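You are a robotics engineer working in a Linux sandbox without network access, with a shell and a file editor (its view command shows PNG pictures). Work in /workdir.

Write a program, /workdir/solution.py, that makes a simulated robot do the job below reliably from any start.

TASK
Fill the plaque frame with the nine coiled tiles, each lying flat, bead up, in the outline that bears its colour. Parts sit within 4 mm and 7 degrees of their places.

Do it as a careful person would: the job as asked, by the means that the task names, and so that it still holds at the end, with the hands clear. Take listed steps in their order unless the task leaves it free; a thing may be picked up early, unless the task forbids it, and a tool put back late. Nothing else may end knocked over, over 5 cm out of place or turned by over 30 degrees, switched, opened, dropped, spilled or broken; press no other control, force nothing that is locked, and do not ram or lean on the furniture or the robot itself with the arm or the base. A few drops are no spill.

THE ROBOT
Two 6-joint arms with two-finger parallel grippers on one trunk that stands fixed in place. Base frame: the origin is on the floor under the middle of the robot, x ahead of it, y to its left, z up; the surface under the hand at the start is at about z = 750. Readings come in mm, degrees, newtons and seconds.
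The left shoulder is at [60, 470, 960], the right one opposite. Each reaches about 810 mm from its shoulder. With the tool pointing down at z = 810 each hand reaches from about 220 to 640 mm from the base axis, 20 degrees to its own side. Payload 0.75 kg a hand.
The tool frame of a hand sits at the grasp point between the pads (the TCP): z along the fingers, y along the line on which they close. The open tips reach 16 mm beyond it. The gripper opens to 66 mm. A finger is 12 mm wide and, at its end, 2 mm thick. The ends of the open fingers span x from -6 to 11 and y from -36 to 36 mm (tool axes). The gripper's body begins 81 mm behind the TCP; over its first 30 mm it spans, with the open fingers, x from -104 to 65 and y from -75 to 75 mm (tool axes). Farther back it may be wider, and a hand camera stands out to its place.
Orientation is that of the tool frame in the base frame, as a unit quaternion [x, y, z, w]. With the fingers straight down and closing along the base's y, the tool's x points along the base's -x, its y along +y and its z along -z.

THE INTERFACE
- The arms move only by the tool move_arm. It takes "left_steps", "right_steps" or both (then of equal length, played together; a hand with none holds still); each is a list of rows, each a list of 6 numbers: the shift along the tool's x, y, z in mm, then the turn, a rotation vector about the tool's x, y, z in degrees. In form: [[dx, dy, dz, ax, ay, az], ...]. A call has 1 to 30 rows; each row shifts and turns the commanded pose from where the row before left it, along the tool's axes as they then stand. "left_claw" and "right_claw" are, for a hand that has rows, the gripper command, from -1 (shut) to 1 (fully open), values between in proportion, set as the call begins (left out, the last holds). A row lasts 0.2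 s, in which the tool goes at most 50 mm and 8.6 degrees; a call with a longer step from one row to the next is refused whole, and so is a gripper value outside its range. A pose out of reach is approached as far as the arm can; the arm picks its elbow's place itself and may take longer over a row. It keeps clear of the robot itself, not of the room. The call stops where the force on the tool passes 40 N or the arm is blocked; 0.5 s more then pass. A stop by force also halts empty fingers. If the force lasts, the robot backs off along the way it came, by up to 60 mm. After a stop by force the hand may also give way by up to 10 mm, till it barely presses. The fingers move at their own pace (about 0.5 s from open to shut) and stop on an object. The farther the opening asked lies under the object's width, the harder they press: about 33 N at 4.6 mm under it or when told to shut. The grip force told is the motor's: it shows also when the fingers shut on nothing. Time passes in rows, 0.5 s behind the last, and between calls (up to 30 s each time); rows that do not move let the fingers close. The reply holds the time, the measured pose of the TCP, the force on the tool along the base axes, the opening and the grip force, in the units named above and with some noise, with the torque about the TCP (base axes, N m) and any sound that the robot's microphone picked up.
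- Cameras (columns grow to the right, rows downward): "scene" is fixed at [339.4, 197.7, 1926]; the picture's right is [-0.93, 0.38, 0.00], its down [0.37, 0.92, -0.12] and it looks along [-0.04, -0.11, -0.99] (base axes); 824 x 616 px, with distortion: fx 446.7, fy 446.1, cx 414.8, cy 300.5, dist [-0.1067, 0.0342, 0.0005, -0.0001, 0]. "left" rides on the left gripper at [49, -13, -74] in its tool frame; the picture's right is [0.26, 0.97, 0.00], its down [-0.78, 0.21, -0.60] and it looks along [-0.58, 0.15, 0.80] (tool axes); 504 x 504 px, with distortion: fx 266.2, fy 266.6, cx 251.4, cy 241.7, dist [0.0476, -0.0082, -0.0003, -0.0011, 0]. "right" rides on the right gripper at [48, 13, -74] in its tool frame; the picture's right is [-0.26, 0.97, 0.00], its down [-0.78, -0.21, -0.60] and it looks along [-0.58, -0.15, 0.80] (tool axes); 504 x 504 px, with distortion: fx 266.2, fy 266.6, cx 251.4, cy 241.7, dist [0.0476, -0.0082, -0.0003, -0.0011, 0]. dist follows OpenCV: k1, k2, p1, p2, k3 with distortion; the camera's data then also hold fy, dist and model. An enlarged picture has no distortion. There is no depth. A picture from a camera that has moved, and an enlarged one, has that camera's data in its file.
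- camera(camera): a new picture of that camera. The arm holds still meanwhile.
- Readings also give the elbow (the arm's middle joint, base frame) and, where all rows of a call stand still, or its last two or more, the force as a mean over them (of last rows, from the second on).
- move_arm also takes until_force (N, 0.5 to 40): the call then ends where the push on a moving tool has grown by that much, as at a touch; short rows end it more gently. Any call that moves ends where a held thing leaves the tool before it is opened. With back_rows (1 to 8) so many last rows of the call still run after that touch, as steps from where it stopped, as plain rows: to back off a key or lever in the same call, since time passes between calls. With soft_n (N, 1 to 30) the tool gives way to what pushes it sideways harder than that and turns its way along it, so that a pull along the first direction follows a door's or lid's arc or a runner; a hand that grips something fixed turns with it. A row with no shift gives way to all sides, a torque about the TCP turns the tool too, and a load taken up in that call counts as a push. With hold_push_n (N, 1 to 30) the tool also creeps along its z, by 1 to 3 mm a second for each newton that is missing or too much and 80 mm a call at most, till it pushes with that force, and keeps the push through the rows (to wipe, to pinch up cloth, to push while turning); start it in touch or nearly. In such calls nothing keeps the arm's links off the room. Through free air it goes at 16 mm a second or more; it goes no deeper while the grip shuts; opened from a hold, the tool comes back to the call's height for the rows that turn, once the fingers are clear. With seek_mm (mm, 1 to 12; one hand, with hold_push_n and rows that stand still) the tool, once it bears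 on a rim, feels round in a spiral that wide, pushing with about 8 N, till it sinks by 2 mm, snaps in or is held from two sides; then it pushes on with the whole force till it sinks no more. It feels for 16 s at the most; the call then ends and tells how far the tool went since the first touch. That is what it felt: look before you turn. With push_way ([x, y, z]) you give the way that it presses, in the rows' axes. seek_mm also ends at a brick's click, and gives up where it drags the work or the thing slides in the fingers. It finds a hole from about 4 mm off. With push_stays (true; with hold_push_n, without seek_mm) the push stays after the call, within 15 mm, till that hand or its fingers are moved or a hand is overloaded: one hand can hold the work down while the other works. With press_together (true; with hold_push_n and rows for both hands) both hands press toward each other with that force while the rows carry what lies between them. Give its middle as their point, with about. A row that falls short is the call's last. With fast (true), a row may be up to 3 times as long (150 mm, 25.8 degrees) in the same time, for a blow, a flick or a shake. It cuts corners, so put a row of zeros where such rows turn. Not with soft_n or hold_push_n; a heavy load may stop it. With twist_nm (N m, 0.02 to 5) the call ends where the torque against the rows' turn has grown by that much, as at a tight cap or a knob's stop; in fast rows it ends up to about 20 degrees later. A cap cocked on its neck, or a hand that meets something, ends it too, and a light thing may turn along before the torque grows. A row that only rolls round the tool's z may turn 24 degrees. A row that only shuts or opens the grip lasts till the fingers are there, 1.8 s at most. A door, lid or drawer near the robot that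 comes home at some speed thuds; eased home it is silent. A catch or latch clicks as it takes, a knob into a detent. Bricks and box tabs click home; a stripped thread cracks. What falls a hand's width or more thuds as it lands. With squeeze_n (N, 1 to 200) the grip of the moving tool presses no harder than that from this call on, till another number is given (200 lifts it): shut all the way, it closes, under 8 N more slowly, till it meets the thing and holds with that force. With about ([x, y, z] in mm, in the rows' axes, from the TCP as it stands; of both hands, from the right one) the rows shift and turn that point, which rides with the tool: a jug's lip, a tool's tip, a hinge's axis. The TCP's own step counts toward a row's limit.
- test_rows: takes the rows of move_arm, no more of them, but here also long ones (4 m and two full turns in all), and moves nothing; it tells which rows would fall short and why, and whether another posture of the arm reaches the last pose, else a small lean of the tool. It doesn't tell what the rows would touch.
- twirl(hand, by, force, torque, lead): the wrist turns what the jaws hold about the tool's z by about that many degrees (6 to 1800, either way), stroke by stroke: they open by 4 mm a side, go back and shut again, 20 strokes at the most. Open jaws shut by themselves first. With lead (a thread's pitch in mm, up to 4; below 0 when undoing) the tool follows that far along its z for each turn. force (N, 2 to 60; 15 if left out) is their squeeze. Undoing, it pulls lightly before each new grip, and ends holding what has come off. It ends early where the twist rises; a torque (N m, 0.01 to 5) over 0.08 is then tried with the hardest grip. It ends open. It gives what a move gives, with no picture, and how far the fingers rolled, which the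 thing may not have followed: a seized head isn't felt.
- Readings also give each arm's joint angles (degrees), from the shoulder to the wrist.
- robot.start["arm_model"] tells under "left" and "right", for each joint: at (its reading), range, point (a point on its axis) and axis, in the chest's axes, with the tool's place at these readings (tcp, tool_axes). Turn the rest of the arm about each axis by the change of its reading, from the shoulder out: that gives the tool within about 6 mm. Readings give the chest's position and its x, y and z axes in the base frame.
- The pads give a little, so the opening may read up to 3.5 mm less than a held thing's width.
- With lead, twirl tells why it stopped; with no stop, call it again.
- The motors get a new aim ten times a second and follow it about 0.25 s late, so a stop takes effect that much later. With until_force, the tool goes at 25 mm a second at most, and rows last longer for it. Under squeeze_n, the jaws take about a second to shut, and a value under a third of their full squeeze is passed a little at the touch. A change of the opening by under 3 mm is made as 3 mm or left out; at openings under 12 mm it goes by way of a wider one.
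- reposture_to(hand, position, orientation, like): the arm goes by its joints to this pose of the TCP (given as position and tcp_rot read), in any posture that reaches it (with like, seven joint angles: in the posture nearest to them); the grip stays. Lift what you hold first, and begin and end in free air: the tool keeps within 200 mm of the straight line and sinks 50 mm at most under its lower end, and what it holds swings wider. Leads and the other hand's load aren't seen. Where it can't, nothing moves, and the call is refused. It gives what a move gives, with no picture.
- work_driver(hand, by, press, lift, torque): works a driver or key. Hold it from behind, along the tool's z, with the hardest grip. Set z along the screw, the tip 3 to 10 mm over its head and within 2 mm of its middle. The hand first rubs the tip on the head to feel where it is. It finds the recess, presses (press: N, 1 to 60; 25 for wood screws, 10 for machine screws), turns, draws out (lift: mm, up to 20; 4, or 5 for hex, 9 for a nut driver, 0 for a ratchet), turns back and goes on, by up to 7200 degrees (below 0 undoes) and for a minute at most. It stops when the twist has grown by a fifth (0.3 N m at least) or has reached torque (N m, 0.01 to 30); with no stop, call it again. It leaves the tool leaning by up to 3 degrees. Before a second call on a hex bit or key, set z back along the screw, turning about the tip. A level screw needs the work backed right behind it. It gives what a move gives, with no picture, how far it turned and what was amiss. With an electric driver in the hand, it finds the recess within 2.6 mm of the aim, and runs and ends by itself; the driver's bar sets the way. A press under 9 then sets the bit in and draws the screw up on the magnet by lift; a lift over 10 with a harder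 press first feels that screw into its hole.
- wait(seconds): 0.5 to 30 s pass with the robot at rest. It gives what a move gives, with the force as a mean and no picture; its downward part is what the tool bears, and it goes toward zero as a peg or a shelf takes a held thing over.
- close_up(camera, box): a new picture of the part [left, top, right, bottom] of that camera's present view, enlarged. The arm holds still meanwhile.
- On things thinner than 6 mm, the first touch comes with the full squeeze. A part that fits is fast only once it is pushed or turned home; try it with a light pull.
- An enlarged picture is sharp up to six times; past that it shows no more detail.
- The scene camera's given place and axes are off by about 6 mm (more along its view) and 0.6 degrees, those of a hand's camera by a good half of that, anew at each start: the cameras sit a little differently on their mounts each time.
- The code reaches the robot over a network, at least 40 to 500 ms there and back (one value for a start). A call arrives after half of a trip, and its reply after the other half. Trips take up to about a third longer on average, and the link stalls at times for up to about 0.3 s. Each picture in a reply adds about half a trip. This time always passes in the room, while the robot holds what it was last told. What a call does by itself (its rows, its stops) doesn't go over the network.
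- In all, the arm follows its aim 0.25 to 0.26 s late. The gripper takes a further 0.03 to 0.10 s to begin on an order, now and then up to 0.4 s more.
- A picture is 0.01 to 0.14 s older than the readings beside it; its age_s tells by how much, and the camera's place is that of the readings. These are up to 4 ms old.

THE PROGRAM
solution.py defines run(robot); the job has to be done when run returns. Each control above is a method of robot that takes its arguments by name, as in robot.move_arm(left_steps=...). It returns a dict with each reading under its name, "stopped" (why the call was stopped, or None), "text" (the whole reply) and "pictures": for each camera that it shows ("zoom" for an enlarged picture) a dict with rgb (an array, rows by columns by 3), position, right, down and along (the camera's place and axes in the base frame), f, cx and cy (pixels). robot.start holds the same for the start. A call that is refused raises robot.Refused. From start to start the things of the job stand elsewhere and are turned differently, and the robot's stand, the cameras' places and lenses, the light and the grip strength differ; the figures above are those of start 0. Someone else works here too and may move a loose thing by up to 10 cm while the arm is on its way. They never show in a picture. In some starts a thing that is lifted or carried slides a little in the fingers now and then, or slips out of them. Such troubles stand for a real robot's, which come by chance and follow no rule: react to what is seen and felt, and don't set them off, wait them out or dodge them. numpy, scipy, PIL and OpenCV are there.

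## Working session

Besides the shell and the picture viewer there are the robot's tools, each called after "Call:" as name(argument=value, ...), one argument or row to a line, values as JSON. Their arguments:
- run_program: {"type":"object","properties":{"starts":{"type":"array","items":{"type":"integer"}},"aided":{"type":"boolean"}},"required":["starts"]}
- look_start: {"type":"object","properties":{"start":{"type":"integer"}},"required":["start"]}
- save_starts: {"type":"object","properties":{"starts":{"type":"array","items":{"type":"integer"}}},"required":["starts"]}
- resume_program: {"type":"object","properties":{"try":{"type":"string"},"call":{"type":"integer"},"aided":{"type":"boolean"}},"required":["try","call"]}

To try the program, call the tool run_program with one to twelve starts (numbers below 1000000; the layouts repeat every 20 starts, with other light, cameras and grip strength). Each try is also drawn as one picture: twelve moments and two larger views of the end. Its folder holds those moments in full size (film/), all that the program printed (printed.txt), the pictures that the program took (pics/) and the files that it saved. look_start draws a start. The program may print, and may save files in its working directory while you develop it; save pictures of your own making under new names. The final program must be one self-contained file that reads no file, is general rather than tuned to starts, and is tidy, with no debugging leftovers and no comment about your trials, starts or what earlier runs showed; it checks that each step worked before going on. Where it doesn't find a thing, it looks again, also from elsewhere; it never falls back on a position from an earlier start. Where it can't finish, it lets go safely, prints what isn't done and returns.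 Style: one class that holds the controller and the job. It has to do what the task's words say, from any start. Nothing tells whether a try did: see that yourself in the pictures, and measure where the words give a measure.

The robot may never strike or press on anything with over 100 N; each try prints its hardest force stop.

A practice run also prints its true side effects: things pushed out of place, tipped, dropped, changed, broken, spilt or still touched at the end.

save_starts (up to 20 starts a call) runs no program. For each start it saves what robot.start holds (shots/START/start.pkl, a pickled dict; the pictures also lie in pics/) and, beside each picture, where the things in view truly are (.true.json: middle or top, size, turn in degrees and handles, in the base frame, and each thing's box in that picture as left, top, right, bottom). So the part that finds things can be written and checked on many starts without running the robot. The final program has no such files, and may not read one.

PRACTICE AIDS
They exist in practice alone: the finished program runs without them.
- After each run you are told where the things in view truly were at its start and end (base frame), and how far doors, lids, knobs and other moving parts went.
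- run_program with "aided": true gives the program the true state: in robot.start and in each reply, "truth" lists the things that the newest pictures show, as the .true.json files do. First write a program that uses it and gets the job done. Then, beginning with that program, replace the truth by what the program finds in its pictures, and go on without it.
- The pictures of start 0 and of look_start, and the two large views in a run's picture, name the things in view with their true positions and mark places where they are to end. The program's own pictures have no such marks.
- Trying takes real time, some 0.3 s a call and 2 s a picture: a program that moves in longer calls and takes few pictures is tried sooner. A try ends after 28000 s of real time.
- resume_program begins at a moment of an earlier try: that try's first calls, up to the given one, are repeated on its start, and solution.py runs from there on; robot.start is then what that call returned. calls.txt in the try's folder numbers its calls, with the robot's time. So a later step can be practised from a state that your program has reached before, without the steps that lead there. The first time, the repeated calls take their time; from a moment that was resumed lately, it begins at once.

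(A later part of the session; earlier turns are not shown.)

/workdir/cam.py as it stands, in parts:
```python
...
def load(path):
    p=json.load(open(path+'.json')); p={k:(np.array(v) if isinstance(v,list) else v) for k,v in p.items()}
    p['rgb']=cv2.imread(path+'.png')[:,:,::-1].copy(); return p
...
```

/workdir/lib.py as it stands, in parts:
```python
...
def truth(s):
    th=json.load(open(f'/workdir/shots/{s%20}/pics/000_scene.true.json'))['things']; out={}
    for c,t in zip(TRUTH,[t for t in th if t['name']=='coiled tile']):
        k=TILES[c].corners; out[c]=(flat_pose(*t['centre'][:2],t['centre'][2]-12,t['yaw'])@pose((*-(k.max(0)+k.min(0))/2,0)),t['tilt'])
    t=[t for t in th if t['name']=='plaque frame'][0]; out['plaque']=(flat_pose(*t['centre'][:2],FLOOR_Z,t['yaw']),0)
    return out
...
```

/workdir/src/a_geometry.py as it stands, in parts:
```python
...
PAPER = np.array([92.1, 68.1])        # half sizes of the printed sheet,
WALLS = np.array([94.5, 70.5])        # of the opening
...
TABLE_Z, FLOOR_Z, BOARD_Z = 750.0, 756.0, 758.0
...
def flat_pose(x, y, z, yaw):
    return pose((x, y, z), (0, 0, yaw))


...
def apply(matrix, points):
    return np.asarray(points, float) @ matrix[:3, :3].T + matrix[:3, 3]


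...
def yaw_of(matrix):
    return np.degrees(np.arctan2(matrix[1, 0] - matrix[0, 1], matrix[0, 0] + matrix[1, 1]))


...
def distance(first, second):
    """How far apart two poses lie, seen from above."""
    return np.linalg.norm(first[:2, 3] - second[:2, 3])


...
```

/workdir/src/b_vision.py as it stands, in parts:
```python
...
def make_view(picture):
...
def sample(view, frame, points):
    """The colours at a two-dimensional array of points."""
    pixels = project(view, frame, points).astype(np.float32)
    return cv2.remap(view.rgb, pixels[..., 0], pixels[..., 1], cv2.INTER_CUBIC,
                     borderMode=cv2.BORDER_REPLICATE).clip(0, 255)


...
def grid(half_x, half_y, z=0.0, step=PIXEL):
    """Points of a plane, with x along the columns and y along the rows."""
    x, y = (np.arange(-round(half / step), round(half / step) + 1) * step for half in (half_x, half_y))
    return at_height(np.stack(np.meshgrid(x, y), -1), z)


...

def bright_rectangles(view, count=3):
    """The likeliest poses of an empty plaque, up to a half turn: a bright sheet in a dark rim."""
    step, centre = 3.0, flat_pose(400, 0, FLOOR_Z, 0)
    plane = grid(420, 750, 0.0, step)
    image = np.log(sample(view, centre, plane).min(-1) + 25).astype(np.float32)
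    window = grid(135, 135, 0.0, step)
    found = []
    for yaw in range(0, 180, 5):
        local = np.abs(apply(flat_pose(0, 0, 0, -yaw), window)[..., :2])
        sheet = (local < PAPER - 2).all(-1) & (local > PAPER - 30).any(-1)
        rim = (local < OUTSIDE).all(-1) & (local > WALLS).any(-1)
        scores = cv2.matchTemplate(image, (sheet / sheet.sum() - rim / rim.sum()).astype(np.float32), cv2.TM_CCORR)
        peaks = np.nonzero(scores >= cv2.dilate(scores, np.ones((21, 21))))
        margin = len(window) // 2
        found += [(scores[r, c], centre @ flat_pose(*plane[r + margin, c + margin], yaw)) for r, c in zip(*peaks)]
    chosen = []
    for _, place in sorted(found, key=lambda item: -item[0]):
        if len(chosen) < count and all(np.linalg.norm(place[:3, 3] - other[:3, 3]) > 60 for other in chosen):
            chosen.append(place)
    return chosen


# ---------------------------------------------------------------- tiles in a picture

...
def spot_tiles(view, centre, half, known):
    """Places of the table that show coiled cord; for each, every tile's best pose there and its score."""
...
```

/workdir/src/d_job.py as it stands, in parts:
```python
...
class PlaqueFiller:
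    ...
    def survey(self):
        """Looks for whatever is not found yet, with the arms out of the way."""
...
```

```bash
cd /workdir && cat src/z_debug.py; cat lib.py; cat cam.py; cat exp2.py; ls runs
```

```text
import pickle, time, traceback
np.set_printoptions(precision=2,suppress=True,linewidth=200)
LOGF=open('debug.txt','w'); REC=[]
def dbg(*a): print(*a,file=LOGF,flush=True)
def six(T): return np.r_[T[:3,3],turn_of(T@flat_pose(0,0,0,-yaw_of(T)))[:2],yaw_of(T)]
class Spy:
    def __init__(s,r): s.r=r; s.start=r.start; s.Refused=r.Refused; s.n=0; s.last=r.start
    def __getattr__(s,k):
        def f(**kw):
            s.n+=1; r=getattr(s.r,k)(**kw); s.last=r
            if k in('move_arm','reposture_to') and (r['stopped'] or not r['text'].startswith('clock') or 'sound' in r['text'] or 'hear' in r['text']): dbg('!!',s.n,k,r['stopped'],[l for l in r['text'].split('\n') if not l.startswith(('left_','right_','chest'))])
            if k=='test_rows' and 'short' in r['text']: dbg('  test',r['text'][:150].replace('\n',' '))
            return r
        return f
def spy(name,show):
    f=globals()[name]
    def g(*a,**k):
        t=time.time(); r=f(*a,**k); show(a,k,r,time.time()-t); return r
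    globals()[name]=g
def small(v): return (SPY.n,v.camera,v.lens,v.hand)
DEPTH=[0]
def _fit(a,k,r,t):
    dbg('  #%d fit_tile %s score %.2f sup %.0f'%(SPY.n,a[1].colour,r.score,r.support),six(r.pose),'moved',difference(r.pose,a[2])); REC.append(('tile',small(a[0]),a[1].colour,a[2],a[3:],k,tuple(r)))
spy('fit_tile',_fit)
def _ref(a,k,r,t):
    if len(a[2])!=1 or len(a)>4 or 'edges' in k:
        dbg('  #%d plaque score %.2f sup %.0f'%(SPY.n,r.score,r.support),six(r.pose),'moved',difference(r.pose,a[5] if len(a)>5 else a[1]))
        REC.append(('plaque',small(a[0]),[(t.colour,l) for t,l in a[2]],a[1],[(t.colour,l) for t,l in a[3]] if len(a)>3 else [],a[5:],tuple(r)))
spy('refine',_ref)
spy('search_plaque',lambda a,k,r,t: dbg('  search_plaque %.2f'%r[1],difference(r[0],a[1])))
spy('find_fingertips',lambda a,k,r,t: dbg('  tips',r))
spy('learn_errors',lambda a,k,r,t: (dbg('  learn',a[0].name,'miss',difference(a[2],a[1]),'->',difference(a[2],r),'E',a[0].errors.round(1)),REC.append(('learn',a[0].name,a[0].joints,inverse(a[0].tool@a[0].eye)@r,a[2],a[3],a[0].eye))))
spy('roomiest_seat',lambda a,k,r,t: dbg('  seat',a[0].colour,difference(r,home_of(a[0]))[[0,1,5]]))
class Debug(PlaqueFiller):
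    def plan(s,colour):
        r=PlaqueFiller.plan(s,colour); dbg('#%d PLAN'%SPY.n,colour,r[0].name,'take',to_stance(r[0].chain,s.places[colour]@r[1]).round(),'put',to_stance(r[0].chain,(s.plaque@home_of(TILES[colour]) if r[2] is None else r[2])@r[1]).round(),'relay' if r[2] is not None else ''); return r
    def steer(s,arm,goal,height,turn=False):
        PlaqueFiller.steer(s,arm,goal,height,turn); dbg('   steer',height,difference(arm.tool,s.slanted(arm,goal,height)))
    def touch_down(s,arm,goal,beyond):
        PlaqueFiller.touch_down(s,arm,goal,beyond); dbg('   touch',difference(arm.tool,goal),SPY.last[arm.name+'_contact_force'])
    def grip(s,arm,opening):
        T=arm.tool; PlaqueFiller.grip(s,arm,opening); dbg('   grip',opening,arm.opening,difference(arm.tool,T))
    def see_held(s,arm,view):
        PlaqueFiller.see_held(s,arm,view); dbg('   held bead',apply(arm.held[1],(0,0,16.5)))
    def check(s):
        PlaqueFiller.check(s); dbg('#%d LAID'%SPY.n,{c:difference(l,home_of(TILES[c]))[[0,1,5]].round(1).tolist() for c,l in s.laid.items()})
    def recover(s):
        dbg('#%d SETBACK'%SPY.n,traceback.format_exc().strip().split('\n')[-1]); PlaqueFiller.recover(s)
def run(robot):
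    global SPY
    SPY=Spy(robot); job=Debug(SPY); t=time.time()
    try: MAIN(job)
    finally:
        dbg('time',time.time()-t); pickle.dump(REC,open('rec.pkl','wb'))
def MAIN(job): job.run()
import glob,pickle,json,time
exec(''.join(open(f).read() for f in sorted(glob.glob('/workdir/src/[a-y]_*.py'))))
np.set_printoptions(precision=2,suppress=True,linewidth=200)
TRUTH=['brown','yellow','green','blue','red','white','beige','purple','pink']
def truth(s):
    th=json.load(open(f'/workdir/shots/{s%20}/pics/000_scene.true.json'))['things']; out={}
    for c,t in zip(TRUTH,[t for t in th if t['name']=='coiled tile']):
        k=TILES[c].corners; out[c]=(flat_pose(*t['centre'][:2],t['centre'][2]-12,t['yaw'])@pose((*-(k.max(0)+k.min(0))/2,0)),t['tilt'])
    t=[t for t in th if t['name']=='plaque frame'][0]; out['plaque']=(flat_pose(*t['centre'][:2],FLOOR_Z,t['yaw']),0)
    return out
def quat_pose(r,h):
    T=np.eye(4); T[:3,:3]=Rotation.from_quat(r[h+'_tcp_rot']).as_matrix(); T[:3,3]=r[h+'_position']; return T
def draw(view,items,k=1):
    im=cv2.resize(view.rgb.astype(np.uint8)[:,:,::-1],None,fx=k,fy=k,interpolation=cv2.INTER_CUBIC).copy()
    for tile,T in items:
        a=np.linspace(0,6.283,20)
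        for P in (at_height(tile.corners,CORD_Z),at_height(tile.corners,0.),np.c_[4.8*np.cos(a),4.8*np.sin(a),0*a+HEIGHT]):
            u=(project(view,T,P)+.5)*k-.5
            cv2.polylines(im,[np.rint(u*16).astype(np.int32)],True,(255,255,0),1,cv2.LINE_AA,4)
    return im
import numpy as np, cv2, json, pickle
def project(p,P):
    d=np.asarray(P,float)-p['position']
    z=d@p['along']; x=d@p['right']/z; y=d@p['down']/z
    k=p.get('dist')
    if k is not None:
        r2=x*x+y*y; s=1+k[0]*r2+k[1]*r2*r2
        x,y=x*s+2*k[2]*x*y+k[3]*(r2+2*x*x), y*s+k[2]*(r2+2*y*y)+2*k[3]*x*y
    return np.stack([x*p['f']+p['cx'],y*p.get('fy',p['f'])+p['cy']],-1)
def load(path):
    p=json.load(open(path+'.json')); p={k:(np.array(v) if isinstance(v,list) else v) for k,v in p.items()}
    p['rgb']=cv2.imread(path+'.png')[:,:,::-1].copy(); return p
def rect(p,c,yaw,z,hw,hh,res):
    u,v=np.meshgrid(np.arange(-hw,hw,res),-np.arange(-hh,hh,res))
    a=np.radians(yaw); P=np.stack([c[0]+u*np.cos(a)-v*np.sin(a),c[1]+u*np.sin(a)+v*np.cos(a),0*u+z],-1)
    m=project(p,P).astype(np.float32)
    return cv2.remap(p['rgb'],m[...,0],m[...,1],cv2.INTER_CUBIC)
def MAIN(job):
    for arm in job.arms:
        job.find_fingers(arm, job.robot.start["pictures"][arm.name]); job.synchronize(arm)
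    job.survey(); job.inspect()
    pickle.dump((job.plaque,job.places,job.scene_shift),open('survey.pkl','wb'))
    print(len(job.places),'tiles',job.robot.n,'calls')
002_start1
003_start1
003_start10
004_start1
004_start10
005_start1
005_start10
006_start1
007_start1
008_start1
008_start10
009_start0
009_start11
009_start13
009_start16
```

```bash
cd /workdir && ls runs/009_start11/pics runs/009_start0/pics; head -40 runs/009_start11/debug.txt; ls shots/11 shots/11/pics
```

```text
runs/009_start0/pics:
000_left.json
000_left.png
000_right.json
000_right.png
000_scene.json
000_scene.png
006_scene.json
006_scene.png
007_zoom.json
007_zoom.png
008_zoom.json
008_zoom.png
009_zoom.json
009_zoom.png
011_zoom.json
011_zoom.png
013_zoom.json
013_zoom.png
015_zoom.json
015_zoom.png
017_zoom.json
017_zoom.png
019_zoom.json
019_zoom.png
021_zoom.json
021_zoom.png
022_zoom.json
022_zoom.png
024_zoom.json
024_zoom.png
026_zoom.json
026_zoom.png
028_zoom.json
028_zoom.png
029_zoom.json
029_zoom.png
031_zoom.json
031_zoom.png
033_zoom.json
033_zoom.png
034_zoom.json
034_zoom.png
036_zoom.json
036_zoom.png
037_zoom.json
037_zoom.png
039_zoom.json
039_zoom.png
040_zoom.json
040_zoom.png
041_zoom.json
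041_zoom.png
042_zoom.json
042_zoom.png
044_zoom.json
044_zoom.png
045_zoom.json
045_zoom.png
046_zoom.json
046_zoom.png
047_zoom.json
047_zoom.png
048_zoom.json
048_zoom.png
050_zoom.json
050_zoom.png
051_zoom.json
051_zoom.png
052_zoom.json
052_zoom.png
054_zoom.json
054_zoom.png
055_zoom.json
055_zoom.png
056_zoom.json
056_zoom.png
058_zoom.json
058_zoom.png
059_zoom.json
059_zoom.png
060_zoom.json
060_zoom.png
062_zoom.json
062_zoom.png

runs/009_start11/pics:
000_left.json
000_left.png
000_right.json
000_right.png
000_scene.json
000_scene.png
007_scene.json
007_scene.png
008_zoom.json
008_zoom.png
009_zoom.json
009_zoom.png
010_zoom.json
010_zoom.png
011_zoom.json
011_zoom.png
012_zoom.json
012_zoom.png
  tips (array([3.  , 3.06, 1.1 ]), np.float64(0.7620108904503412))
  tips (array([-1.88,  1.34,  2.33]), np.float64(0.8116993729887964))
  search_plaque 0.15 [ 23.64 -18.93   0.     0.     0.     4.  ]
  #6 plaque score 0.07 sup 396 [353.03 133.49 756.79  -0.02   0.   178.72] moved [ 1.39 -3.58  0.79 -0.02  0.   -0.28]
  #6 plaque score 0.07 sup 396 [352.51 133.13 754.62  -0.05  -0.   178.77] moved [-0.51 -0.36 -2.17 -0.03 -0.    0.05]
  search_plaque 0.22 [ 14.4   9.6   0.    0.    0.  180. ]
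  #7 plaque score 0.00 sup 336 [ 351.4 -377.4  756.     0.     0.   180. ] moved [0. 0. 0. 0. 0. 0.]
  #7 plaque score 0.00 sup 336 [ 351.4 -377.4  756.     0.     0.   180. ] moved [0. 0. 0. 0. 0. 0.]
  search_plaque 0.15 [21.6 -9.6  0.   0.   0.  -2. ]
  #8 plaque score 0.02 sup 396 [353.01 255.59 762.57  -0.     0.01  -2.93] moved [ 0.41  1.19  6.57 -0.    0.01 -0.93]
  #8 plaque score 0.02 sup 396 [353.51 257.85 774.95   0.     0.01  -3.21] moved [ 0.5   2.26 12.38  0.   -0.   -0.28]
  search_plaque 0.18 [-1.3   1.09  0.    0.    0.    2.  ]
  #9 plaque score 0.02 sup 396 [581.44 339.87 752.03  -0.     0.01  93.55] moved [-3.26 -0.22 -3.97 -0.    0.01 -3.45]
  #9 plaque score 0.04 sup 396 [583.49 338.43 777.6    0.     0.02  93.14] moved [ 2.05 -1.43 25.57  0.    0.01 -0.4 ]
  search_plaque 0.21 [ -2.4 -15.6   0.    0.    0.  180. ]
  #10 plaque score 0.02 sup 349 [ 646.6  -630.06  755.7     0.      0.    -89.73] moved [-0.    0.54 -0.3   0.    0.    0.27]
  #10 plaque score 0.02 sup 349 [ 646.6  -630.06  755.7     0.      0.    -89.71] moved [-0.    0.   -0.    0.    0.    0.01]
time 19.944316148757935
shots/11:
pics
start.pkl

shots/11/pics:
000_left.json
000_left.png
000_left.true.json
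000_right.json
000_right.png
000_right.true.json
000_scene.json
000_scene.png
000_scene.true.json
```

View /workdir/runs/009_start11/pics/007_scene.png

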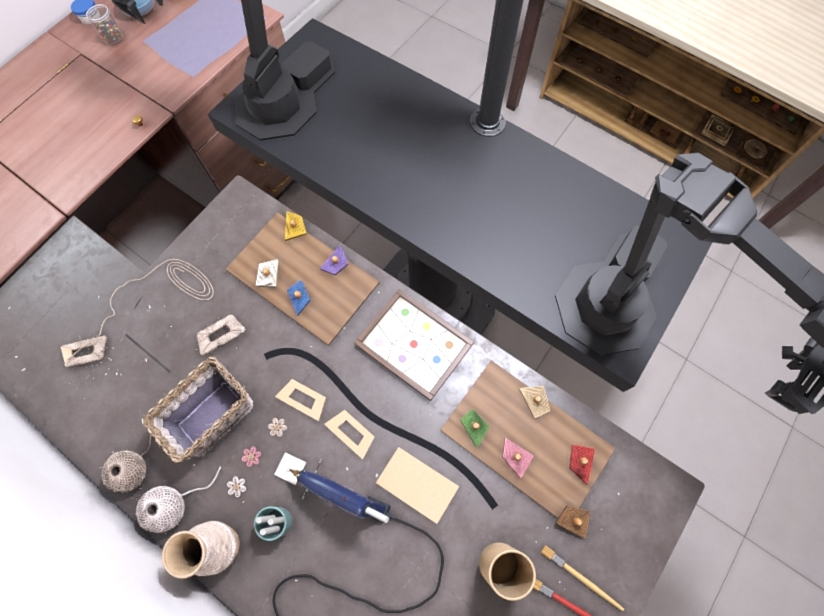

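```bash
cd /workdir && cat > t7.py <<'E'
from lib import *
import cam
v=make_view(cam.load('runs/009_start11/pics/007_scene'))
print(truth(11)['plaque'][0][:3,3])
for p in bright_rectangles(v,5): print(p[:3,3],yaw_of(p))
plane=grid(420,750,0.,1.5); im=sample(v,flat_pose(400,0,FLOOR_Z,0),plane).astype(np.uint8)[:,:,::-1]
cv2.imwrite('v/r11.png',np.rot90(im))
print(json.load(open('runs/009_start11/pics/007_scene.json')))
print(json.load(open('shots/11/pics/000_scene.true.json'))['things'][:3])
E
python3 t7.py
```

```text
[345. 170. 756.]
[328. 156. 756.] 175.0
[ 337. -387.  756.] 0.0
[331. 264. 756.] 0.0
[586. 339. 756.] 95.0
[ 649. -615.  756.] 90.0
{'position': [603.7, 365.8, 1860.5], 'right': [-0.5844, 0.8115, 0.0], 'down': [0.7581, 0.5459, -0.3567], 'along': [-0.2895, -0.2085, -0.9342], 'f': 516.9, 'cx': 414.8, 'cy': 300.5, 'fy': 516.2, 'dist': [-0.1067, 0.0342, 0.0005, -0.0001, 0], 'model': 'radial', 'age_s': 0.078}
[{'name': 'plaque frame', 'centre': [345.0, 170.0, 758.0], 'size': [211.0, 163.0, 16.0], 'yaw': -91.0, 'tilt': 0, 'foot_top_z': [750.0, 766.0], 'box': [355, 293, 474, 401]}, {'name': 'coiled tile', 'centre': [465.0, 647.0, 770.0], 'size': [68.0, 56.0, 25.0], 'yaw': -67.0, 'tilt': 11, 'foot_top_z': [750.0, 791.0], 'box': [555, 505, 590, 539]}, {'name': 'coiled tile', 'centre': [270.0, -237.0, 770.0], 'size': [80.0, 52.0, 25.0], 'yaw': 38.0, 'tilt': 0, 'foot_top_z': [758.0, 783.0], 'box': [285, 211, 307, 241]}]
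```

View /workdir/v/r11.png

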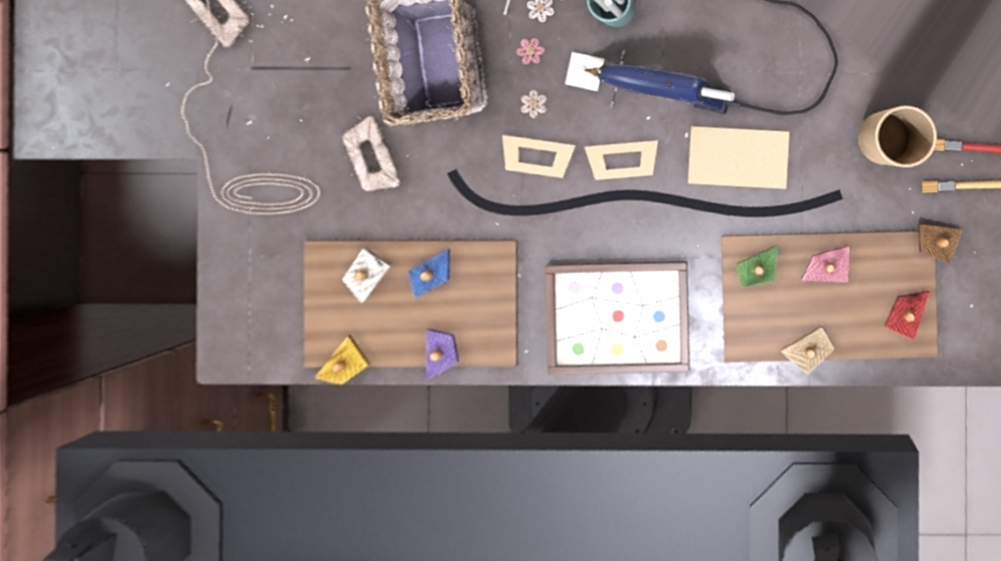

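```bash
cd /workdir && python3 - <<'E'
import re
s=open('src/b_vision.py').read()
a=s.index('def bright_rectangles'); b=s.index('# ---------------------------------------------------------------- tiles in a picture')
s=s[:a]+'''def bright_rectangles(view, count):
    """The likeliest poses of an empty plaque, up to a half turn: a bright sheet with a dark rim on all sides."""
    step, centre = 3.0, flat_pose(400, 0, FLOOR_Z, 0)
    plane, window = grid(420, 750, 0.0, step), grid(135, 135, 0.0, step)
    image = np.log(sample(view, centre, plane).min(-1) + 25).astype(np.float32)
    margin, found = len(window) // 2, []
    for yaw in range(0, 180, 5):
        local = apply(flat_pose(0, 0, 0, -yaw), window)[..., :2]
        contrasts = []
        for axis, sign in ((0, 1), (0, -1), (1, 1), (1, -1)):
            outward = sign * local[..., axis] - WALLS[axis]
            beside = np.abs(local[..., 1 - axis]) < PAPER[1 - axis]
            sheet, rim = beside & (outward > -20) & (outward < -5), beside & (outward > 0) & (outward < 10)
            contrasts.append(cv2.matchTemplate(image, np.float32(sheet / sheet.sum() - rim / rim.sum()), cv2.TM_CCORR))
        scores = np.min(contrasts, 0)
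        peaks = np.nonzero(scores >= cv2.dilate(scores, np.ones((21, 21))))
        found += [(scores[r, c], centre @ flat_pose(*plane[r + margin, c + margin], yaw)) for r, c in zip(*peaks)]
    chosen = []
    for _, place in sorted(found, key=lambda item: -item[0]):
        if len(chosen) < count and all(distance(place, other) > 40 for other in chosen):
            chosen.append(place)
    return chosen


'''+s[b:]
open('src/b_vision.py','w').write(s)
E
cat > t7.py <<'E'
from lib import *
import cam
for s in range(20):
    v=make_view(cam.load(f'shots/{s}/pics/000_scene')); T=truth(s)['plaque'][0]
    t=time.time(); c=bright_rectangles(v,4)
    print(s,[ (round(distance(p,T)),round((yaw_of(p)-yaw_of(T)+90)%180-90)) for p in c],round(time.time()-t,1))
E
python3 t7.py
cat > t8.py <<'E'
from lib import *
import cam,sys
for s in (0,13,16):
    tr=truth(s); pl,places,sh=pickle.load(open(f'runs/009_start{s}/survey.pkl','rb'))
    fs=sorted(glob.glob(f'runs/009_start{s}/pics/*_zoom.png'))[1:6]
    for f in fs:
        v=make_view(cam.load(f[:-4])); v=v._replace(camera=sh@v.camera)
        fx,fy,cx,cy=v.lens[:4]; ray=v.camera[:3,:3]@np.array([(412-cx)/fx,(308-cy)/fy,1]); c=v.camera[:3,3]+ray*(760-v.camera[2,3])/ray[2]
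        t=time.time(); sp=spot_tiles(v,c[:2],190,[]); print(s,f[-12:],c[:2].round(),'mm/px %.2f'%((v.camera[2,3]-760)/-ray[2]/fx),len(sp),round(time.time()-t,1))
        for m in sp:
            o=sorted(m,key=lambda c:-m[c].score); P=m[o[0]].pose
            near=min(tr,key=lambda c:distance(tr[c][0],P)); d=distance(tr[near][0],P)
            print('    ',P[:2,3].round(),[(c,round(m[c].score,2)) for c in o[:3]],'TRUE %s rank %d tilt %d'%(near,o.index(near),tr[near][1]) if d<25 and near!='plaque' else '')
E
python3 t8.py
```

```text
0 [(12, 3), (392, 73), (197, 28), (267, -77)] 0.3
1 [(18, 0), (407, -15), (61, 60), (90, -20)] 0.3
2 [(19, 3), (53, -77), (23, -7), (260, 38)] 0.3
3 [(33, 86), (58, 1), (21, 16), (90, 1)] 0.3
4 [(77, 81), (32, 81), (44, 81), (227, 76)] 0.3
5 [(12, -2), (34, 43), (96, -7), (88, 83)] 0.3
6 [(8, 0), (50, 55), (61, -5), (87, 5)] 0.3
7 [(9, -1), (45, 34), (46, 54), (264, 44)] 0.3
8 [(9, 0), (40, -75), (169, 0), (86, -90)] 0.3
9 [(14, -2), (420, -62), (420, 68), (204, -72)] 0.3
10 [(6, 0), (48, 40), (405, 35), (107, -40)] 0.3
11 [(4, 1), (69, -49), (289, 61), (467, -64)] 0.3
12 [(13, 0), (38, 65), (61, -65), (272, 55)] 0.3
13 [(12, 0), (38, 70), (283, 30), (63, -60)] 0.3
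14 [(11, 9), (45, 74), (269, 54), (285, 64)] 0.3
15 [(41, -6), (17, -1), (53, -16), (299, -81)] 0.3
16 [(5, -5), (60, 5), (55, 10), (502, -45)] 0.3
17 [(60, -77), (52, 88), (263, 38), (553, -67)] 0.3
18 [(12, 1), (67, 41), (282, 86), (438, -39)] 0.3
19 [(2, -2), (39, -47), (45, 38), (228, 78)] 0.3
0 008_zoom.png [291.  57.] mm/px 0.62 18 7.0
     [428. -95.] [('blue', 0.26), ('pink', 0.23), ('green', 0.23)] 
     [178. -48.] [('blue', 0.28), ('pink', 0.25), ('green', 0.24)] 
     [253. -70.] [('purple', 0.27), ('yellow', 0.27), ('red', 0.25)] 
     [385. -37.] [('white', 0.32), ('pink', 0.29), ('purple', 0.29)] 
     [383.  -3.] [('red', 0.38), ('purple', 0.38), ('brown', 0.36)] 
     [293.  13.] [('white', 0.4), ('beige', 0.36), ('pink', 0.36)] 
     [178.  18.] [('blue', 0.31), ('pink', 0.28), ('green', 0.27)] 
     [464.  18.] [('blue', 0.19), ('purple', 0.18), ('green', 0.16)] 
     [392.  20.] [('pink', 0.37), ('white', 0.36), ('green', 0.36)] 
     [352.  69.] [('purple', 0.37), ('brown', 0.33), ('red', 0.33)] 
     [388.  72.] [('red', 0.37), ('yellow', 0.37), ('brown', 0.37)] 
     [295.  90.] [('purple', 0.37), ('brown', 0.36), ('red', 0.36)] 
     [349.  87.] [('brown', 0.37), ('green', 0.37), ('blue', 0.37)] 
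     [468. 110.] [('blue', 0.18), ('pink', 0.18), ('purple', 0.17)] 
     [178. 112.] [('pink', 0.29), ('purple', 0.29), ('blue', 0.27)] 
     [397. 141.] [('white', 0.34), ('brown', 0.34), ('red', 0.33)] 
     [309. 157.] [('red', 0.34), ('brown', 0.33), ('beige', 0.33)] 
     [217. 242.] [('purple', 0.47), ('red', 0.45), ('beige', 0.44)] TRUE beige rank 2 tilt 0
0 009_zoom.png [290. 295.] mm/px 0.64 19 6.9
     [310. 130.] [('purple', 0.3), ('green', 0.27), ('pink', 0.27)] 
     [310. 130.] [('purple', 0.3), ('blue', 0.27), ('green', 0.27)] 
     [467. 123.] [('purple', 0.16), ('red', 0.16), ('pink', 0.15)] 
     [346. 130.] [('green', 0.37), ('white', 0.36), ('brown', 0.35)] 
     [181. 157.] [('blue', 0.23), ('red', 0.22), ('pink', 0.21)] 
     [400. 143.] [('brown', 0.34), ('white', 0.34), ('purple', 0.33)] 
     [309. 157.] [('red', 0.34), ('brown', 0.33), ('beige', 0.33)] 
     [424. 249.] [('beige', 0.29), ('purple', 0.28), ('pink', 0.25)] 
     [382. 253.] [('green', 0.79), ('blue', 0.78), ('white', 0.73)] TRUE green rank 0 tilt 0
     [220. 246.] [('beige', 0.82), ('white', 0.76), ('red', 0.73)] TRUE beige rank 0 tilt 0
     [220. 246.] [('beige', 0.82), ('white', 0.76), ('red', 0.73)] TRUE beige rank 0 tilt 0
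     [382. 253.] [('green', 0.79), ('blue', 0.78), ('white', 0.73)] TRUE green rank 0 tilt 0
     [431. 332.] [('red', 0.27), ('green', 0.27), ('purple', 0.27)] 
     [179. 375.] [('blue', 0.31), ('green', 0.24), ('pink', 0.23)] 
     [471. 368.] [('blue', 0.21), ('green', 0.2), ('purple', 0.17)] 
     [368. 379.] [('pink', 0.82), ('white', 0.71), ('blue', 0.71)] TRUE pink rank 0 tilt 0
     [152. 417.] [('yellow', 0.32), ('brown', 0.3), ('pink', 0.3)] 
     [125. 465.] [('brown', 0.18), ('white', 0.17), ('beige', 0.17)] 
     [247. 471.] [('red', 0.65), ('yellow', 0.64), ('purple', 0.63)] TRUE red rank 0 tilt 0
0 011_zoom.png [ 291. -183.] mm/px 0.63 17 6.3
     [ 396. -348.] [('brown', 0.22), ('green', 0.22), ('white', 0.2)] 
     [ 245. -339.] [('red', 0.78), ('yellow', 0.78), ('brown', 0.72)] TRUE yellow rank 1 tilt 0
     [ 425. -301.] [('white', 0.8), ('beige', 0.76), ('brown', 0.73)] TRUE white rank 0 tilt 10
     [ 425. -301.] [('white', 0.8), ('beige', 0.76), ('brown', 0.73)] TRUE white rank 0 tilt 10
     [ 177. -234.] [('blue', 0.29), ('pink', 0.24), ('green', 0.24)] 
     [ 274. -216.] [('purple', 0.81), ('red', 0.77), ('white', 0.75)] TRUE purple rank 0 tilt 0
     [ 177. -162.] [('blue', 0.28), ('pink', 0.22), ('green', 0.22)] 
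     [ 420. -162.] [('blue', 0.77), ('green', 0.75), ('pink', 0.73)] TRUE blue rank 0 tilt 11
     [427. -96.] [('blue', 0.27), ('pink', 0.23), ('purple', 0.23)] 
     [179. -88.] [('blue', 0.29), ('pink', 0.26), ('green', 0.24)] 
     [252. -69.] [('purple', 0.27), ('yellow', 0.26), ('red', 0.24)] 
     [386. -38.] [('white', 0.31), ('pink', 0.3), ('purple', 0.3)] 
     [386. -38.] [('white', 0.31), ('red', 0.3), ('purple', 0.3)] 
     [382. -36.] [('white', 0.3), ('green', 0.29), ('purple', 0.27)] 
     [294. -31.] [('brown', 0.27), ('white', 0.27), ('red', 0.26)] 
     [333.  -2.] [('purple', 0.27), ('brown', 0.26), ('red', 0.26)] 
     [177. -13.] [('blue', 0.23), ('yellow', 0.21), ('red', 0.21)] 
0 013_zoom.png [288. 536.] mm/px 0.65 15 5.6
     [470. 365.] [('blue', 0.2), ('green', 0.19), ('pink', 0.18)] 
     [367. 378.] [('pink', 0.8), ('white', 0.71), ('beige', 0.69)] TRUE pink rank 0 tilt 0
     [470. 367.] [('blue', 0.2), ('green', 0.19), ('pink', 0.18)] 
     [367. 380.] [('pink', 0.8), ('white', 0.71), ('beige', 0.69)] TRUE pink rank 0 tilt 0
     [153. 418.] [('yellow', 0.32), ('brown', 0.3), ('red', 0.29)] 
     [123. 436.] [('brown', 0.23), ('pink', 0.19), ('white', 0.18)] 
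     [247. 472.] [('red', 0.79), ('brown', 0.76), ('yellow', 0.75)] TRUE red rank 0 tilt 0
     [123. 479.] [('brown', 0.18), ('white', 0.18), ('purple', 0.18)] 
     [380. 542.] [('brown', 0.79), ('white', 0.72), ('red', 0.69)] TRUE brown rank 0 tilt 12
     [160. 515.] [('blue', 0.3), ('pink', 0.27), ('yellow', 0.27)] 
     [249. 513.] [('green', 0.27), ('pink', 0.27), ('brown', 0.26)] 
     [380. 542.] [('brown', 0.79), ('white', 0.72), ('red', 0.69)] TRUE brown rank 0 tilt 12
     [180. 542.] [('blue', 0.29), ('pink', 0.26), ('purple', 0.24)] 
     [108. 542.] [('purple', 0.19), ('red', 0.18), ('white', 0.17)] 
     [135. 639.] [('pink', 0.29), ('white', 0.29), ('red', 0.28)] 
0 015_zoom.png [ 292. -419.] mm/px 0.65 14 5.4
     [ 397. -584.] [('pink', 0.26), ('beige', 0.22), ('purple', 0.21)] 
     [ 206. -591.] [('blue', 0.33), ('green', 0.31), ('pink', 0.29)] 
     [ 161. -521.] [('yellow', 0.18), ('blue', 0.18), ('pink', 0.18)] 
     [ 462. -498.] [('blue', 0.37), ('pink', 0.36), ('green', 0.31)] 
     [ 181. -447.] [('pink', 0.2), ('purple', 0.2), ('blue', 0.18)] 
     [ 107. -458.] [('purple', 0.23), ('red', 0.22), ('blue', 0.22)] 
     [ 467. -429.] [('red', 0.34), ('pink', 0.33), ('yellow', 0.32)] 
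     [ 179. -390.] [('blue', 0.24), ('purple', 0.2), ('green', 0.19)] 
     [ 399. -346.] [('red', 0.26), ('green', 0.25), ('yellow', 0.25)] 
     [ 247. -337.] [('yellow', 0.78), ('red', 0.77), ('brown', 0.71)] TRUE yellow rank 0 tilt 0
     [ 426. -301.] [('white', 0.79), ('beige', 0.76), ('brown', 0.72)] TRUE white rank 0 tilt 10
     [ 426. -301.] [('white', 0.79), ('beige', 0.76), ('brown', 0.72)] TRUE white rank 0 tilt 10
     [ 177. -253.] [('blue', 0.26), ('purple', 0.23), ('white', 0.22)] 
     [ 267. -224.] [('purple', 0.29), ('blue', 0.29), ('green', 0.28)] TRUE purple rank 0 tilt 0
13 009_zoom.png [283. 290.] mm/px 0.62 19 7.2
     [268. 125.] [('brown', 0.31), ('white', 0.31), ('green', 0.29)] 
     [305. 124.] [('brown', 0.27), ('purple', 0.25), ('white', 0.24)] 
     [266. 129.] [('white', 0.34), ('brown', 0.32), ('blue', 0.32)] 
     [476. 161.] [('purple', 0.19), ('blue', 0.18), ('yellow', 0.17)] 
     [367. 138.] [('purple', 0.34), ('pink', 0.34), ('green', 0.32)] 
     [322. 183.] [('purple', 0.33), ('red', 0.32), ('brown', 0.3)] 
     [352. 199.] [('purple', 0.34), ('brown', 0.34), ('green', 0.33)] 
     [262. 201.] [('purple', 0.34), ('red', 0.33), ('brown', 0.33)] 
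     [352. 199.] [('purple', 0.34), ('green', 0.33), ('brown', 0.33)] 
     [471. 275.] [('pink', 0.18), ('purple', 0.18), ('blue', 0.17)] 
     [370. 259.] [('purple', 0.34), ('white', 0.32), ('brown', 0.32)] 
     [273. 268.] [('beige', 0.33), ('red', 0.33), ('purple', 0.31)] 
     [251. 359.] [('purple', 0.3), ('yellow', 0.29), ('pink', 0.29)] 
     [426. 367.] [('green', 0.82), ('white', 0.75), ('brown', 0.73)] TRUE green rank 0 tilt 0
     [318. 406.] [('beige', 0.8), ('purple', 0.74), ('white', 0.73)] TRUE beige rank 0 tilt 0
     [318. 406.] [('beige', 0.8), ('purple', 0.74), ('white', 0.73)] TRUE beige rank 0 tilt 0
     [179. 437.] [('yellow', 0.25), ('purple', 0.23), ('red', 0.22)] 
     [453. 430.] [('pink', 0.19), ('blue', 0.18), ('green', 0.16)] 
     [109. 473.] [('pink', 0.2), ('blue', 0.19), ('white', 0.19)] 
13 010_zoom.png [283.  54.] mm/px 0.62 18 6.7
     [ 244. -133.] [('beige', 0.38), ('purple', 0.38), ('pink', 0.36)] 
     [ 244. -133.] [('beige', 0.38), ('purple', 0.38), ('pink', 0.36)] 
     [460. -20.] [('blue', 0.23), ('green', 0.2), ('pink', 0.2)] 
     [380.  13.] [('blue', 0.81), ('white', 0.8), ('green', 0.79)] TRUE blue rank 0 tilt 0
     [380.  13.] [('blue', 0.81), ('white', 0.8), ('green', 0.79)] TRUE blue rank 0 tilt 0
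     [269.  13.] [('purple', 0.78), ('red', 0.74), ('beige', 0.73)] TRUE purple rank 0 tilt 0
     [427.  40.] [('purple', 0.21), ('blue', 0.2), ('brown', 0.18)] 
     [263. 124.] [('white', 0.34), ('beige', 0.33), ('brown', 0.32)] 
     [357. 114.] [('red', 0.37), ('purple', 0.35), ('yellow', 0.34)] 
     [353. 114.] [('red', 0.35), ('purple', 0.35), ('brown', 0.34)] 
     [478. 160.] [('purple', 0.19), ('blue', 0.18), ('red', 0.18)] 
     [362. 137.] [('pink', 0.34), ('purple', 0.34), ('white', 0.32)] 
     [321. 184.] [('purple', 0.33), ('red', 0.31), ('brown', 0.3)] 
     [362. 232.] [('green', 0.34), ('purple', 0.33), ('blue', 0.33)] 
     [262. 202.] [('purple', 0.34), ('red', 0.33), ('brown', 0.32)] 
     [262. 202.] [('purple', 0.34), ('brown', 0.31), ('pink', 0.31)] 
     [316. 202.] [('brown', 0.32), ('green', 0.31), ('purple', 0.31)] 
     [479. 218.] [('purple', 0.17), ('blue', 0.17), ('green', 0.16)] 
13 012_zoom.png [285. 528.] mm/px 0.62 15 5.6
     [427. 363.] [('white', 0.7), ('brown', 0.7), ('pink', 0.62)] TRUE green rank 3 tilt 0
     [318. 406.] [('beige', 0.81), ('purple', 0.74), ('white', 0.73)] TRUE beige rank 0 tilt 0
     [318. 406.] [('beige', 0.81), ('purple', 0.74), ('white', 0.73)] TRUE beige rank 0 tilt 0
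     [179. 437.] [('yellow', 0.26), ('red', 0.23), ('purple', 0.23)] 
     [458. 437.] [('blue', 0.19), ('pink', 0.19), ('yellow', 0.17)] 
     [399. 511.] [('pink', 0.79), ('white', 0.75), ('blue', 0.72)] TRUE pink rank 0 tilt 0
     [116. 486.] [('red', 0.28), ('brown', 0.25), ('yellow', 0.25)] 
     [399. 511.] [('pink', 0.79), ('white', 0.75), ('blue', 0.73)] TRUE pink rank 0 tilt 0
     [177. 565.] [('pink', 0.34), ('purple', 0.31), ('yellow', 0.3)] 
     [294. 554.] [('red', 0.81), ('yellow', 0.77), ('brown', 0.75)] TRUE red rank 0 tilt 0
     [105. 579.] [('brown', 0.37), ('pink', 0.36), ('beige', 0.35)] 
     [150. 610.] [('purple', 0.34), ('red', 0.33), ('pink', 0.31)] 
     [271. 644.] [('brown', 0.74), ('red', 0.72), ('yellow', 0.7)] TRUE brown rank 0 tilt 0
     [418. 621.] [('red', 0.23), ('purple', 0.22), ('pink', 0.21)] 
     [166. 698.] [('red', 0.39), ('yellow', 0.38), ('purple', 0.35)] 
13 014_zoom.png [ 284. -183.] mm/px 0.62 10 3.8
     [ 445. -359.] [('blue', 0.27), ('pink', 0.27), ('green', 0.26)] 
     [ 468. -309.] [('red', 0.3), ('yellow', 0.28), ('pink', 0.27)] 
     [ 203. -249.] [('blue', 0.28), ('purple', 0.27), ('red', 0.27)] 
     [ 367. -228.] [('white', 0.74), ('beige', 0.71), ('pink', 0.71)] TRUE white rank 0 tilt 0
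     [ 367. -228.] [('white', 0.74), ('beige', 0.71), ('pink', 0.71)] TRUE white rank 0 tilt 0
     [ 247. -147.] [('yellow', 0.82), ('red', 0.77), ('brown', 0.73)] TRUE yellow rank 0 tilt 0
     [463. -23.] [('blue', 0.21), ('pink', 0.19), ('green', 0.18)] 
     [227. -17.] [('purple', 0.26), ('yellow', 0.25), ('pink', 0.23)] 
     [272.   8.] [('purple', 0.37), ('red', 0.35), ('yellow', 0.34)] TRUE purple rank 0 tilt 0
     [376.  10.] [('green', 0.36), ('blue', 0.36), ('purple', 0.36)] TRUE blue rank 1 tilt 0
13 016_zoom.png [311. 192.] mm/px 0.44 18 6.9
     [268.  16.] [('purple', 0.46), ('beige', 0.42), ('red', 0.39)] TRUE purple rank 0 tilt 0
     [384.  18.] [('pink', 0.41), ('green', 0.4), ('white', 0.38)] TRUE blue rank 3 tilt 0
     [229.  21.] [('green', 0.35), ('purple', 0.35), ('pink', 0.34)] 
     [421.  41.] [('purple', 0.2), ('brown', 0.19), ('pink', 0.17)] 
     [265. 124.] [('white', 0.34), ('brown', 0.33), ('beige', 0.32)] 
     [357. 115.] [('red', 0.36), ('brown', 0.34), ('purple', 0.33)] 
     [265. 127.] [('white', 0.36), ('brown', 0.33), ('blue', 0.33)] 
     [362. 138.] [('pink', 0.35), ('purple', 0.35), ('white', 0.33)] 
     [319. 185.] [('red', 0.34), ('purple', 0.34), ('brown', 0.3)] 
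     [357. 183.] [('brown', 0.34), ('yellow', 0.34), ('green', 0.34)] 
     [261. 203.] [('purple', 0.35), ('red', 0.34), ('brown', 0.33)] 
     [310. 243.] [('blue', 0.34), ('green', 0.34), ('brown', 0.33)] 
     [319. 259.] [('white', 0.38), ('green', 0.38), ('brown', 0.37)] 
     [272. 268.] [('red', 0.35), ('beige', 0.34), ('purple', 0.33)] 
     [369. 257.] [('purple', 0.35), ('white', 0.33), ('brown', 0.33)] 
     [261. 349.] [('pink', 0.27), ('white', 0.27), ('purple', 0.25)] 
     [425. 367.] [('green', 0.5), ('blue', 0.47), ('white', 0.46)] TRUE green rank 0 tilt 0
     [425. 367.] [('green', 0.5), ('blue', 0.47), ('white', 0.46)] TRUE green rank 0 tilt 0
16 009_zoom.png [292. 298.] mm/px 0.63 24 9.0
     [463. 128.] [('blue', 0.2), ('purple', 0.18), ('green', 0.18)] 
     [318. 165.] [('white', 0.39), ('pink', 0.37), ('green', 0.36)] 
     [408. 164.] [('red', 0.38), ('purple', 0.36), ('brown', 0.35)] 
     [318. 165.] [('white', 0.39), ('pink', 0.37), ('green', 0.36)] 
     [462. 207.] [('blue', 0.23), ('pink', 0.22), ('purple', 0.22)] 
     [368. 230.] [('purple', 0.37), ('pink', 0.35), ('white', 0.33)] 
     [368. 230.] [('purple', 0.37), ('red', 0.37), ('brown', 0.33)] 
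     [179. 243.] [('purple', 0.22), ('yellow', 0.22), ('red', 0.22)] 
     [402. 234.] [('brown', 0.38), ('red', 0.37), ('purple', 0.37)] 
     [309. 241.] [('red', 0.39), ('purple', 0.38), ('yellow', 0.35)] 
     [179. 245.] [('purple', 0.23), ('red', 0.23), ('yellow', 0.22)] 
     [397. 250.] [('purple', 0.37), ('green', 0.36), ('blue', 0.36)] 
     [456. 270.] [('purple', 0.25), ('white', 0.23), ('beige', 0.23)] 
     [359. 308.] [('brown', 0.41), ('white', 0.4), ('green', 0.39)] 
     [305. 318.] [('yellow', 0.35), ('beige', 0.34), ('red', 0.34)] 
     [179. 342.] [('yellow', 0.23), ('red', 0.23), ('pink', 0.22)] 
     [400. 311.] [('white', 0.31), ('brown', 0.31), ('red', 0.31)] 
     [215. 399.] [('white', 0.25), ('purple', 0.23), ('pink', 0.22)] 
     [436. 378.] [('pink', 0.2), ('purple', 0.2), ('beige', 0.19)] 
     [399. 423.] [('green', 0.83), ('blue', 0.78), ('white', 0.73)] TRUE green rank 0 tilt 0
     [130. 437.] [('blue', 0.28), ('yellow', 0.28), ('red', 0.26)] 
     [157. 468.] [('blue', 0.19), ('red', 0.18), ('green', 0.18)] 
     [251. 488.] [('beige', 0.4), ('white', 0.39), ('green', 0.37)] TRUE beige rank 0 tilt 0
     [253. 488.] [('beige', 0.4), ('white', 0.39), ('green', 0.37)] TRUE beige rank 0 tilt 0
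16 010_zoom.png [293.  57.] mm/px 0.63 16 6.1
     [ 315. -105.] [('yellow', 0.77), ('red', 0.73), ('brown', 0.71)] TRUE yellow rank 0 tilt 0
     [419.  -7.] [('blue', 0.81), ('green', 0.8), ('white', 0.73)] TRUE blue rank 0 tilt 0
     [236.   2.] [('purple', 0.72), ('beige', 0.68), ('pink', 0.67)] TRUE purple rank 0 tilt 14
     [419.  -7.] [('blue', 0.81), ('green', 0.8), ('white', 0.73)] TRUE blue rank 0 tilt 0
     [457.   7.] [('beige', 0.24), ('purple', 0.23), ('blue', 0.22)] 
     [259.  86.] [('purple', 0.24), ('red', 0.24), ('yellow', 0.23)] 
     [437.  95.] [('green', 0.26), ('purple', 0.25), ('blue', 0.24)] 
     [400.  92.] [('pink', 0.29), ('white', 0.28), ('purple', 0.28)] 
     [184. 113.] [('blue', 0.23), ('purple', 0.23), ('white', 0.21)] 
     [315. 165.] [('white', 0.4), ('pink', 0.37), ('green', 0.36)] 
     [409. 164.] [('red', 0.38), ('purple', 0.36), ('brown', 0.35)] 
     [315. 165.] [('white', 0.4), ('pink', 0.37), ('green', 0.37)] 
     [364. 185.] [('brown', 0.33), ('pink', 0.3), ('white', 0.29)] 
     [364. 185.] [('brown', 0.33), ('pink', 0.3), ('blue', 0.3)] 
     [193. 198.] [('blue', 0.2), ('purple', 0.2), ('red', 0.19)] 
     [306. 223.] [('purple', 0.34), ('brown', 0.34), ('white', 0.33)] 
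16 012_zoom.png [292. 539.] mm/px 0.66 13 5.1
     [217. 403.] [('white', 0.23), ('brown', 0.22), ('purple', 0.22)] 
     [438. 392.] [('blue', 0.21), ('green', 0.2), ('pink', 0.2)] 
     [398. 422.] [('green', 0.82), ('blue', 0.77), ('white', 0.76)] TRUE green rank 0 tilt 0
     [130. 437.] [('blue', 0.27), ('pink', 0.26), ('yellow', 0.25)] 
     [249. 491.] [('beige', 0.8), ('white', 0.74), ('red', 0.71)] TRUE beige rank 0 tilt 0
     [249. 491.] [('beige', 0.8), ('white', 0.74), ('red', 0.71)] TRUE beige rank 0 tilt 0
     [209. 476.] [('green', 0.23), ('blue', 0.22), ('pink', 0.21)] 
     [125. 514.] [('blue', 0.21), ('green', 0.19), ('pink', 0.18)] 
     [420. 530.] [('pink', 0.84), ('white', 0.77), ('beige', 0.74)] TRUE pink rank 0 tilt 0
     [420. 530.] [('pink', 0.84), ('white', 0.77), ('beige', 0.74)] TRUE pink rank 0 tilt 0
     [179. 626.] [('purple', 0.2), ('pink', 0.2), ('red', 0.18)] 
     [280. 660.] [('red', 0.77), ('yellow', 0.76), ('purple', 0.73)] TRUE red rank 0 tilt 0
     [375. 705.] [('purple', 0.38), ('pink', 0.37), ('brown', 0.37)] TRUE brown rank 2 tilt 13
16 014_zoom.png [ 293. -185.] mm/px 0.64 10 4.0
     [ 475. -336.] [('blue', 0.35), ('pink', 0.33), ('green', 0.29)] 
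     [ 193. -309.] [('green', 0.14), ('pink', 0.14), ('white', 0.14)] 
     [ 191. -273.] [('red', 0.17), ('beige', 0.16), ('purple', 0.16)] 
     [ 483. -271.] [('pink', 0.32), ('blue', 0.31), ('red', 0.3)] 
     [ 276. -197.] [('pink', 0.21), ('red', 0.2), ('purple', 0.2)] 
     [ 393. -186.] [('white', 0.8), ('green', 0.75), ('blue', 0.74)] TRUE white rank 0 tilt 0
     [ 393. -186.] [('white', 0.8), ('green', 0.75), ('blue', 0.74)] TRUE white rank 0 tilt 0
     [ 315. -105.] [('yellow', 0.77), ('red', 0.74), ('brown', 0.71)] TRUE yellow rank 0 tilt 0
     [423. -15.] [('purple', 0.32), ('blue', 0.31), ('yellow', 0.3)] TRUE blue rank 1 tilt 0
     [236.  -1.] [('purple', 0.43), ('beige', 0.4), ('red', 0.37)] TRUE purple rank 0 tilt 14
16 016_zoom.png [289. 780.] mm/px 0.70 4 1.6
     [279. 660.] [('red', 0.78), ('yellow', 0.75), ('purple', 0.74)] TRUE red rank 0 tilt 0
     [381. 707.] [('brown', 0.76), ('red', 0.68), ('purple', 0.67)] TRUE brown rank 0 tilt 13
     [165. 784.] [('red', 0.27), ('pink', 0.27), ('purple', 0.26)] 
     [214. 921.] [('purple', 0.25), ('pink', 0.25), ('yellow', 0.24)] 
```

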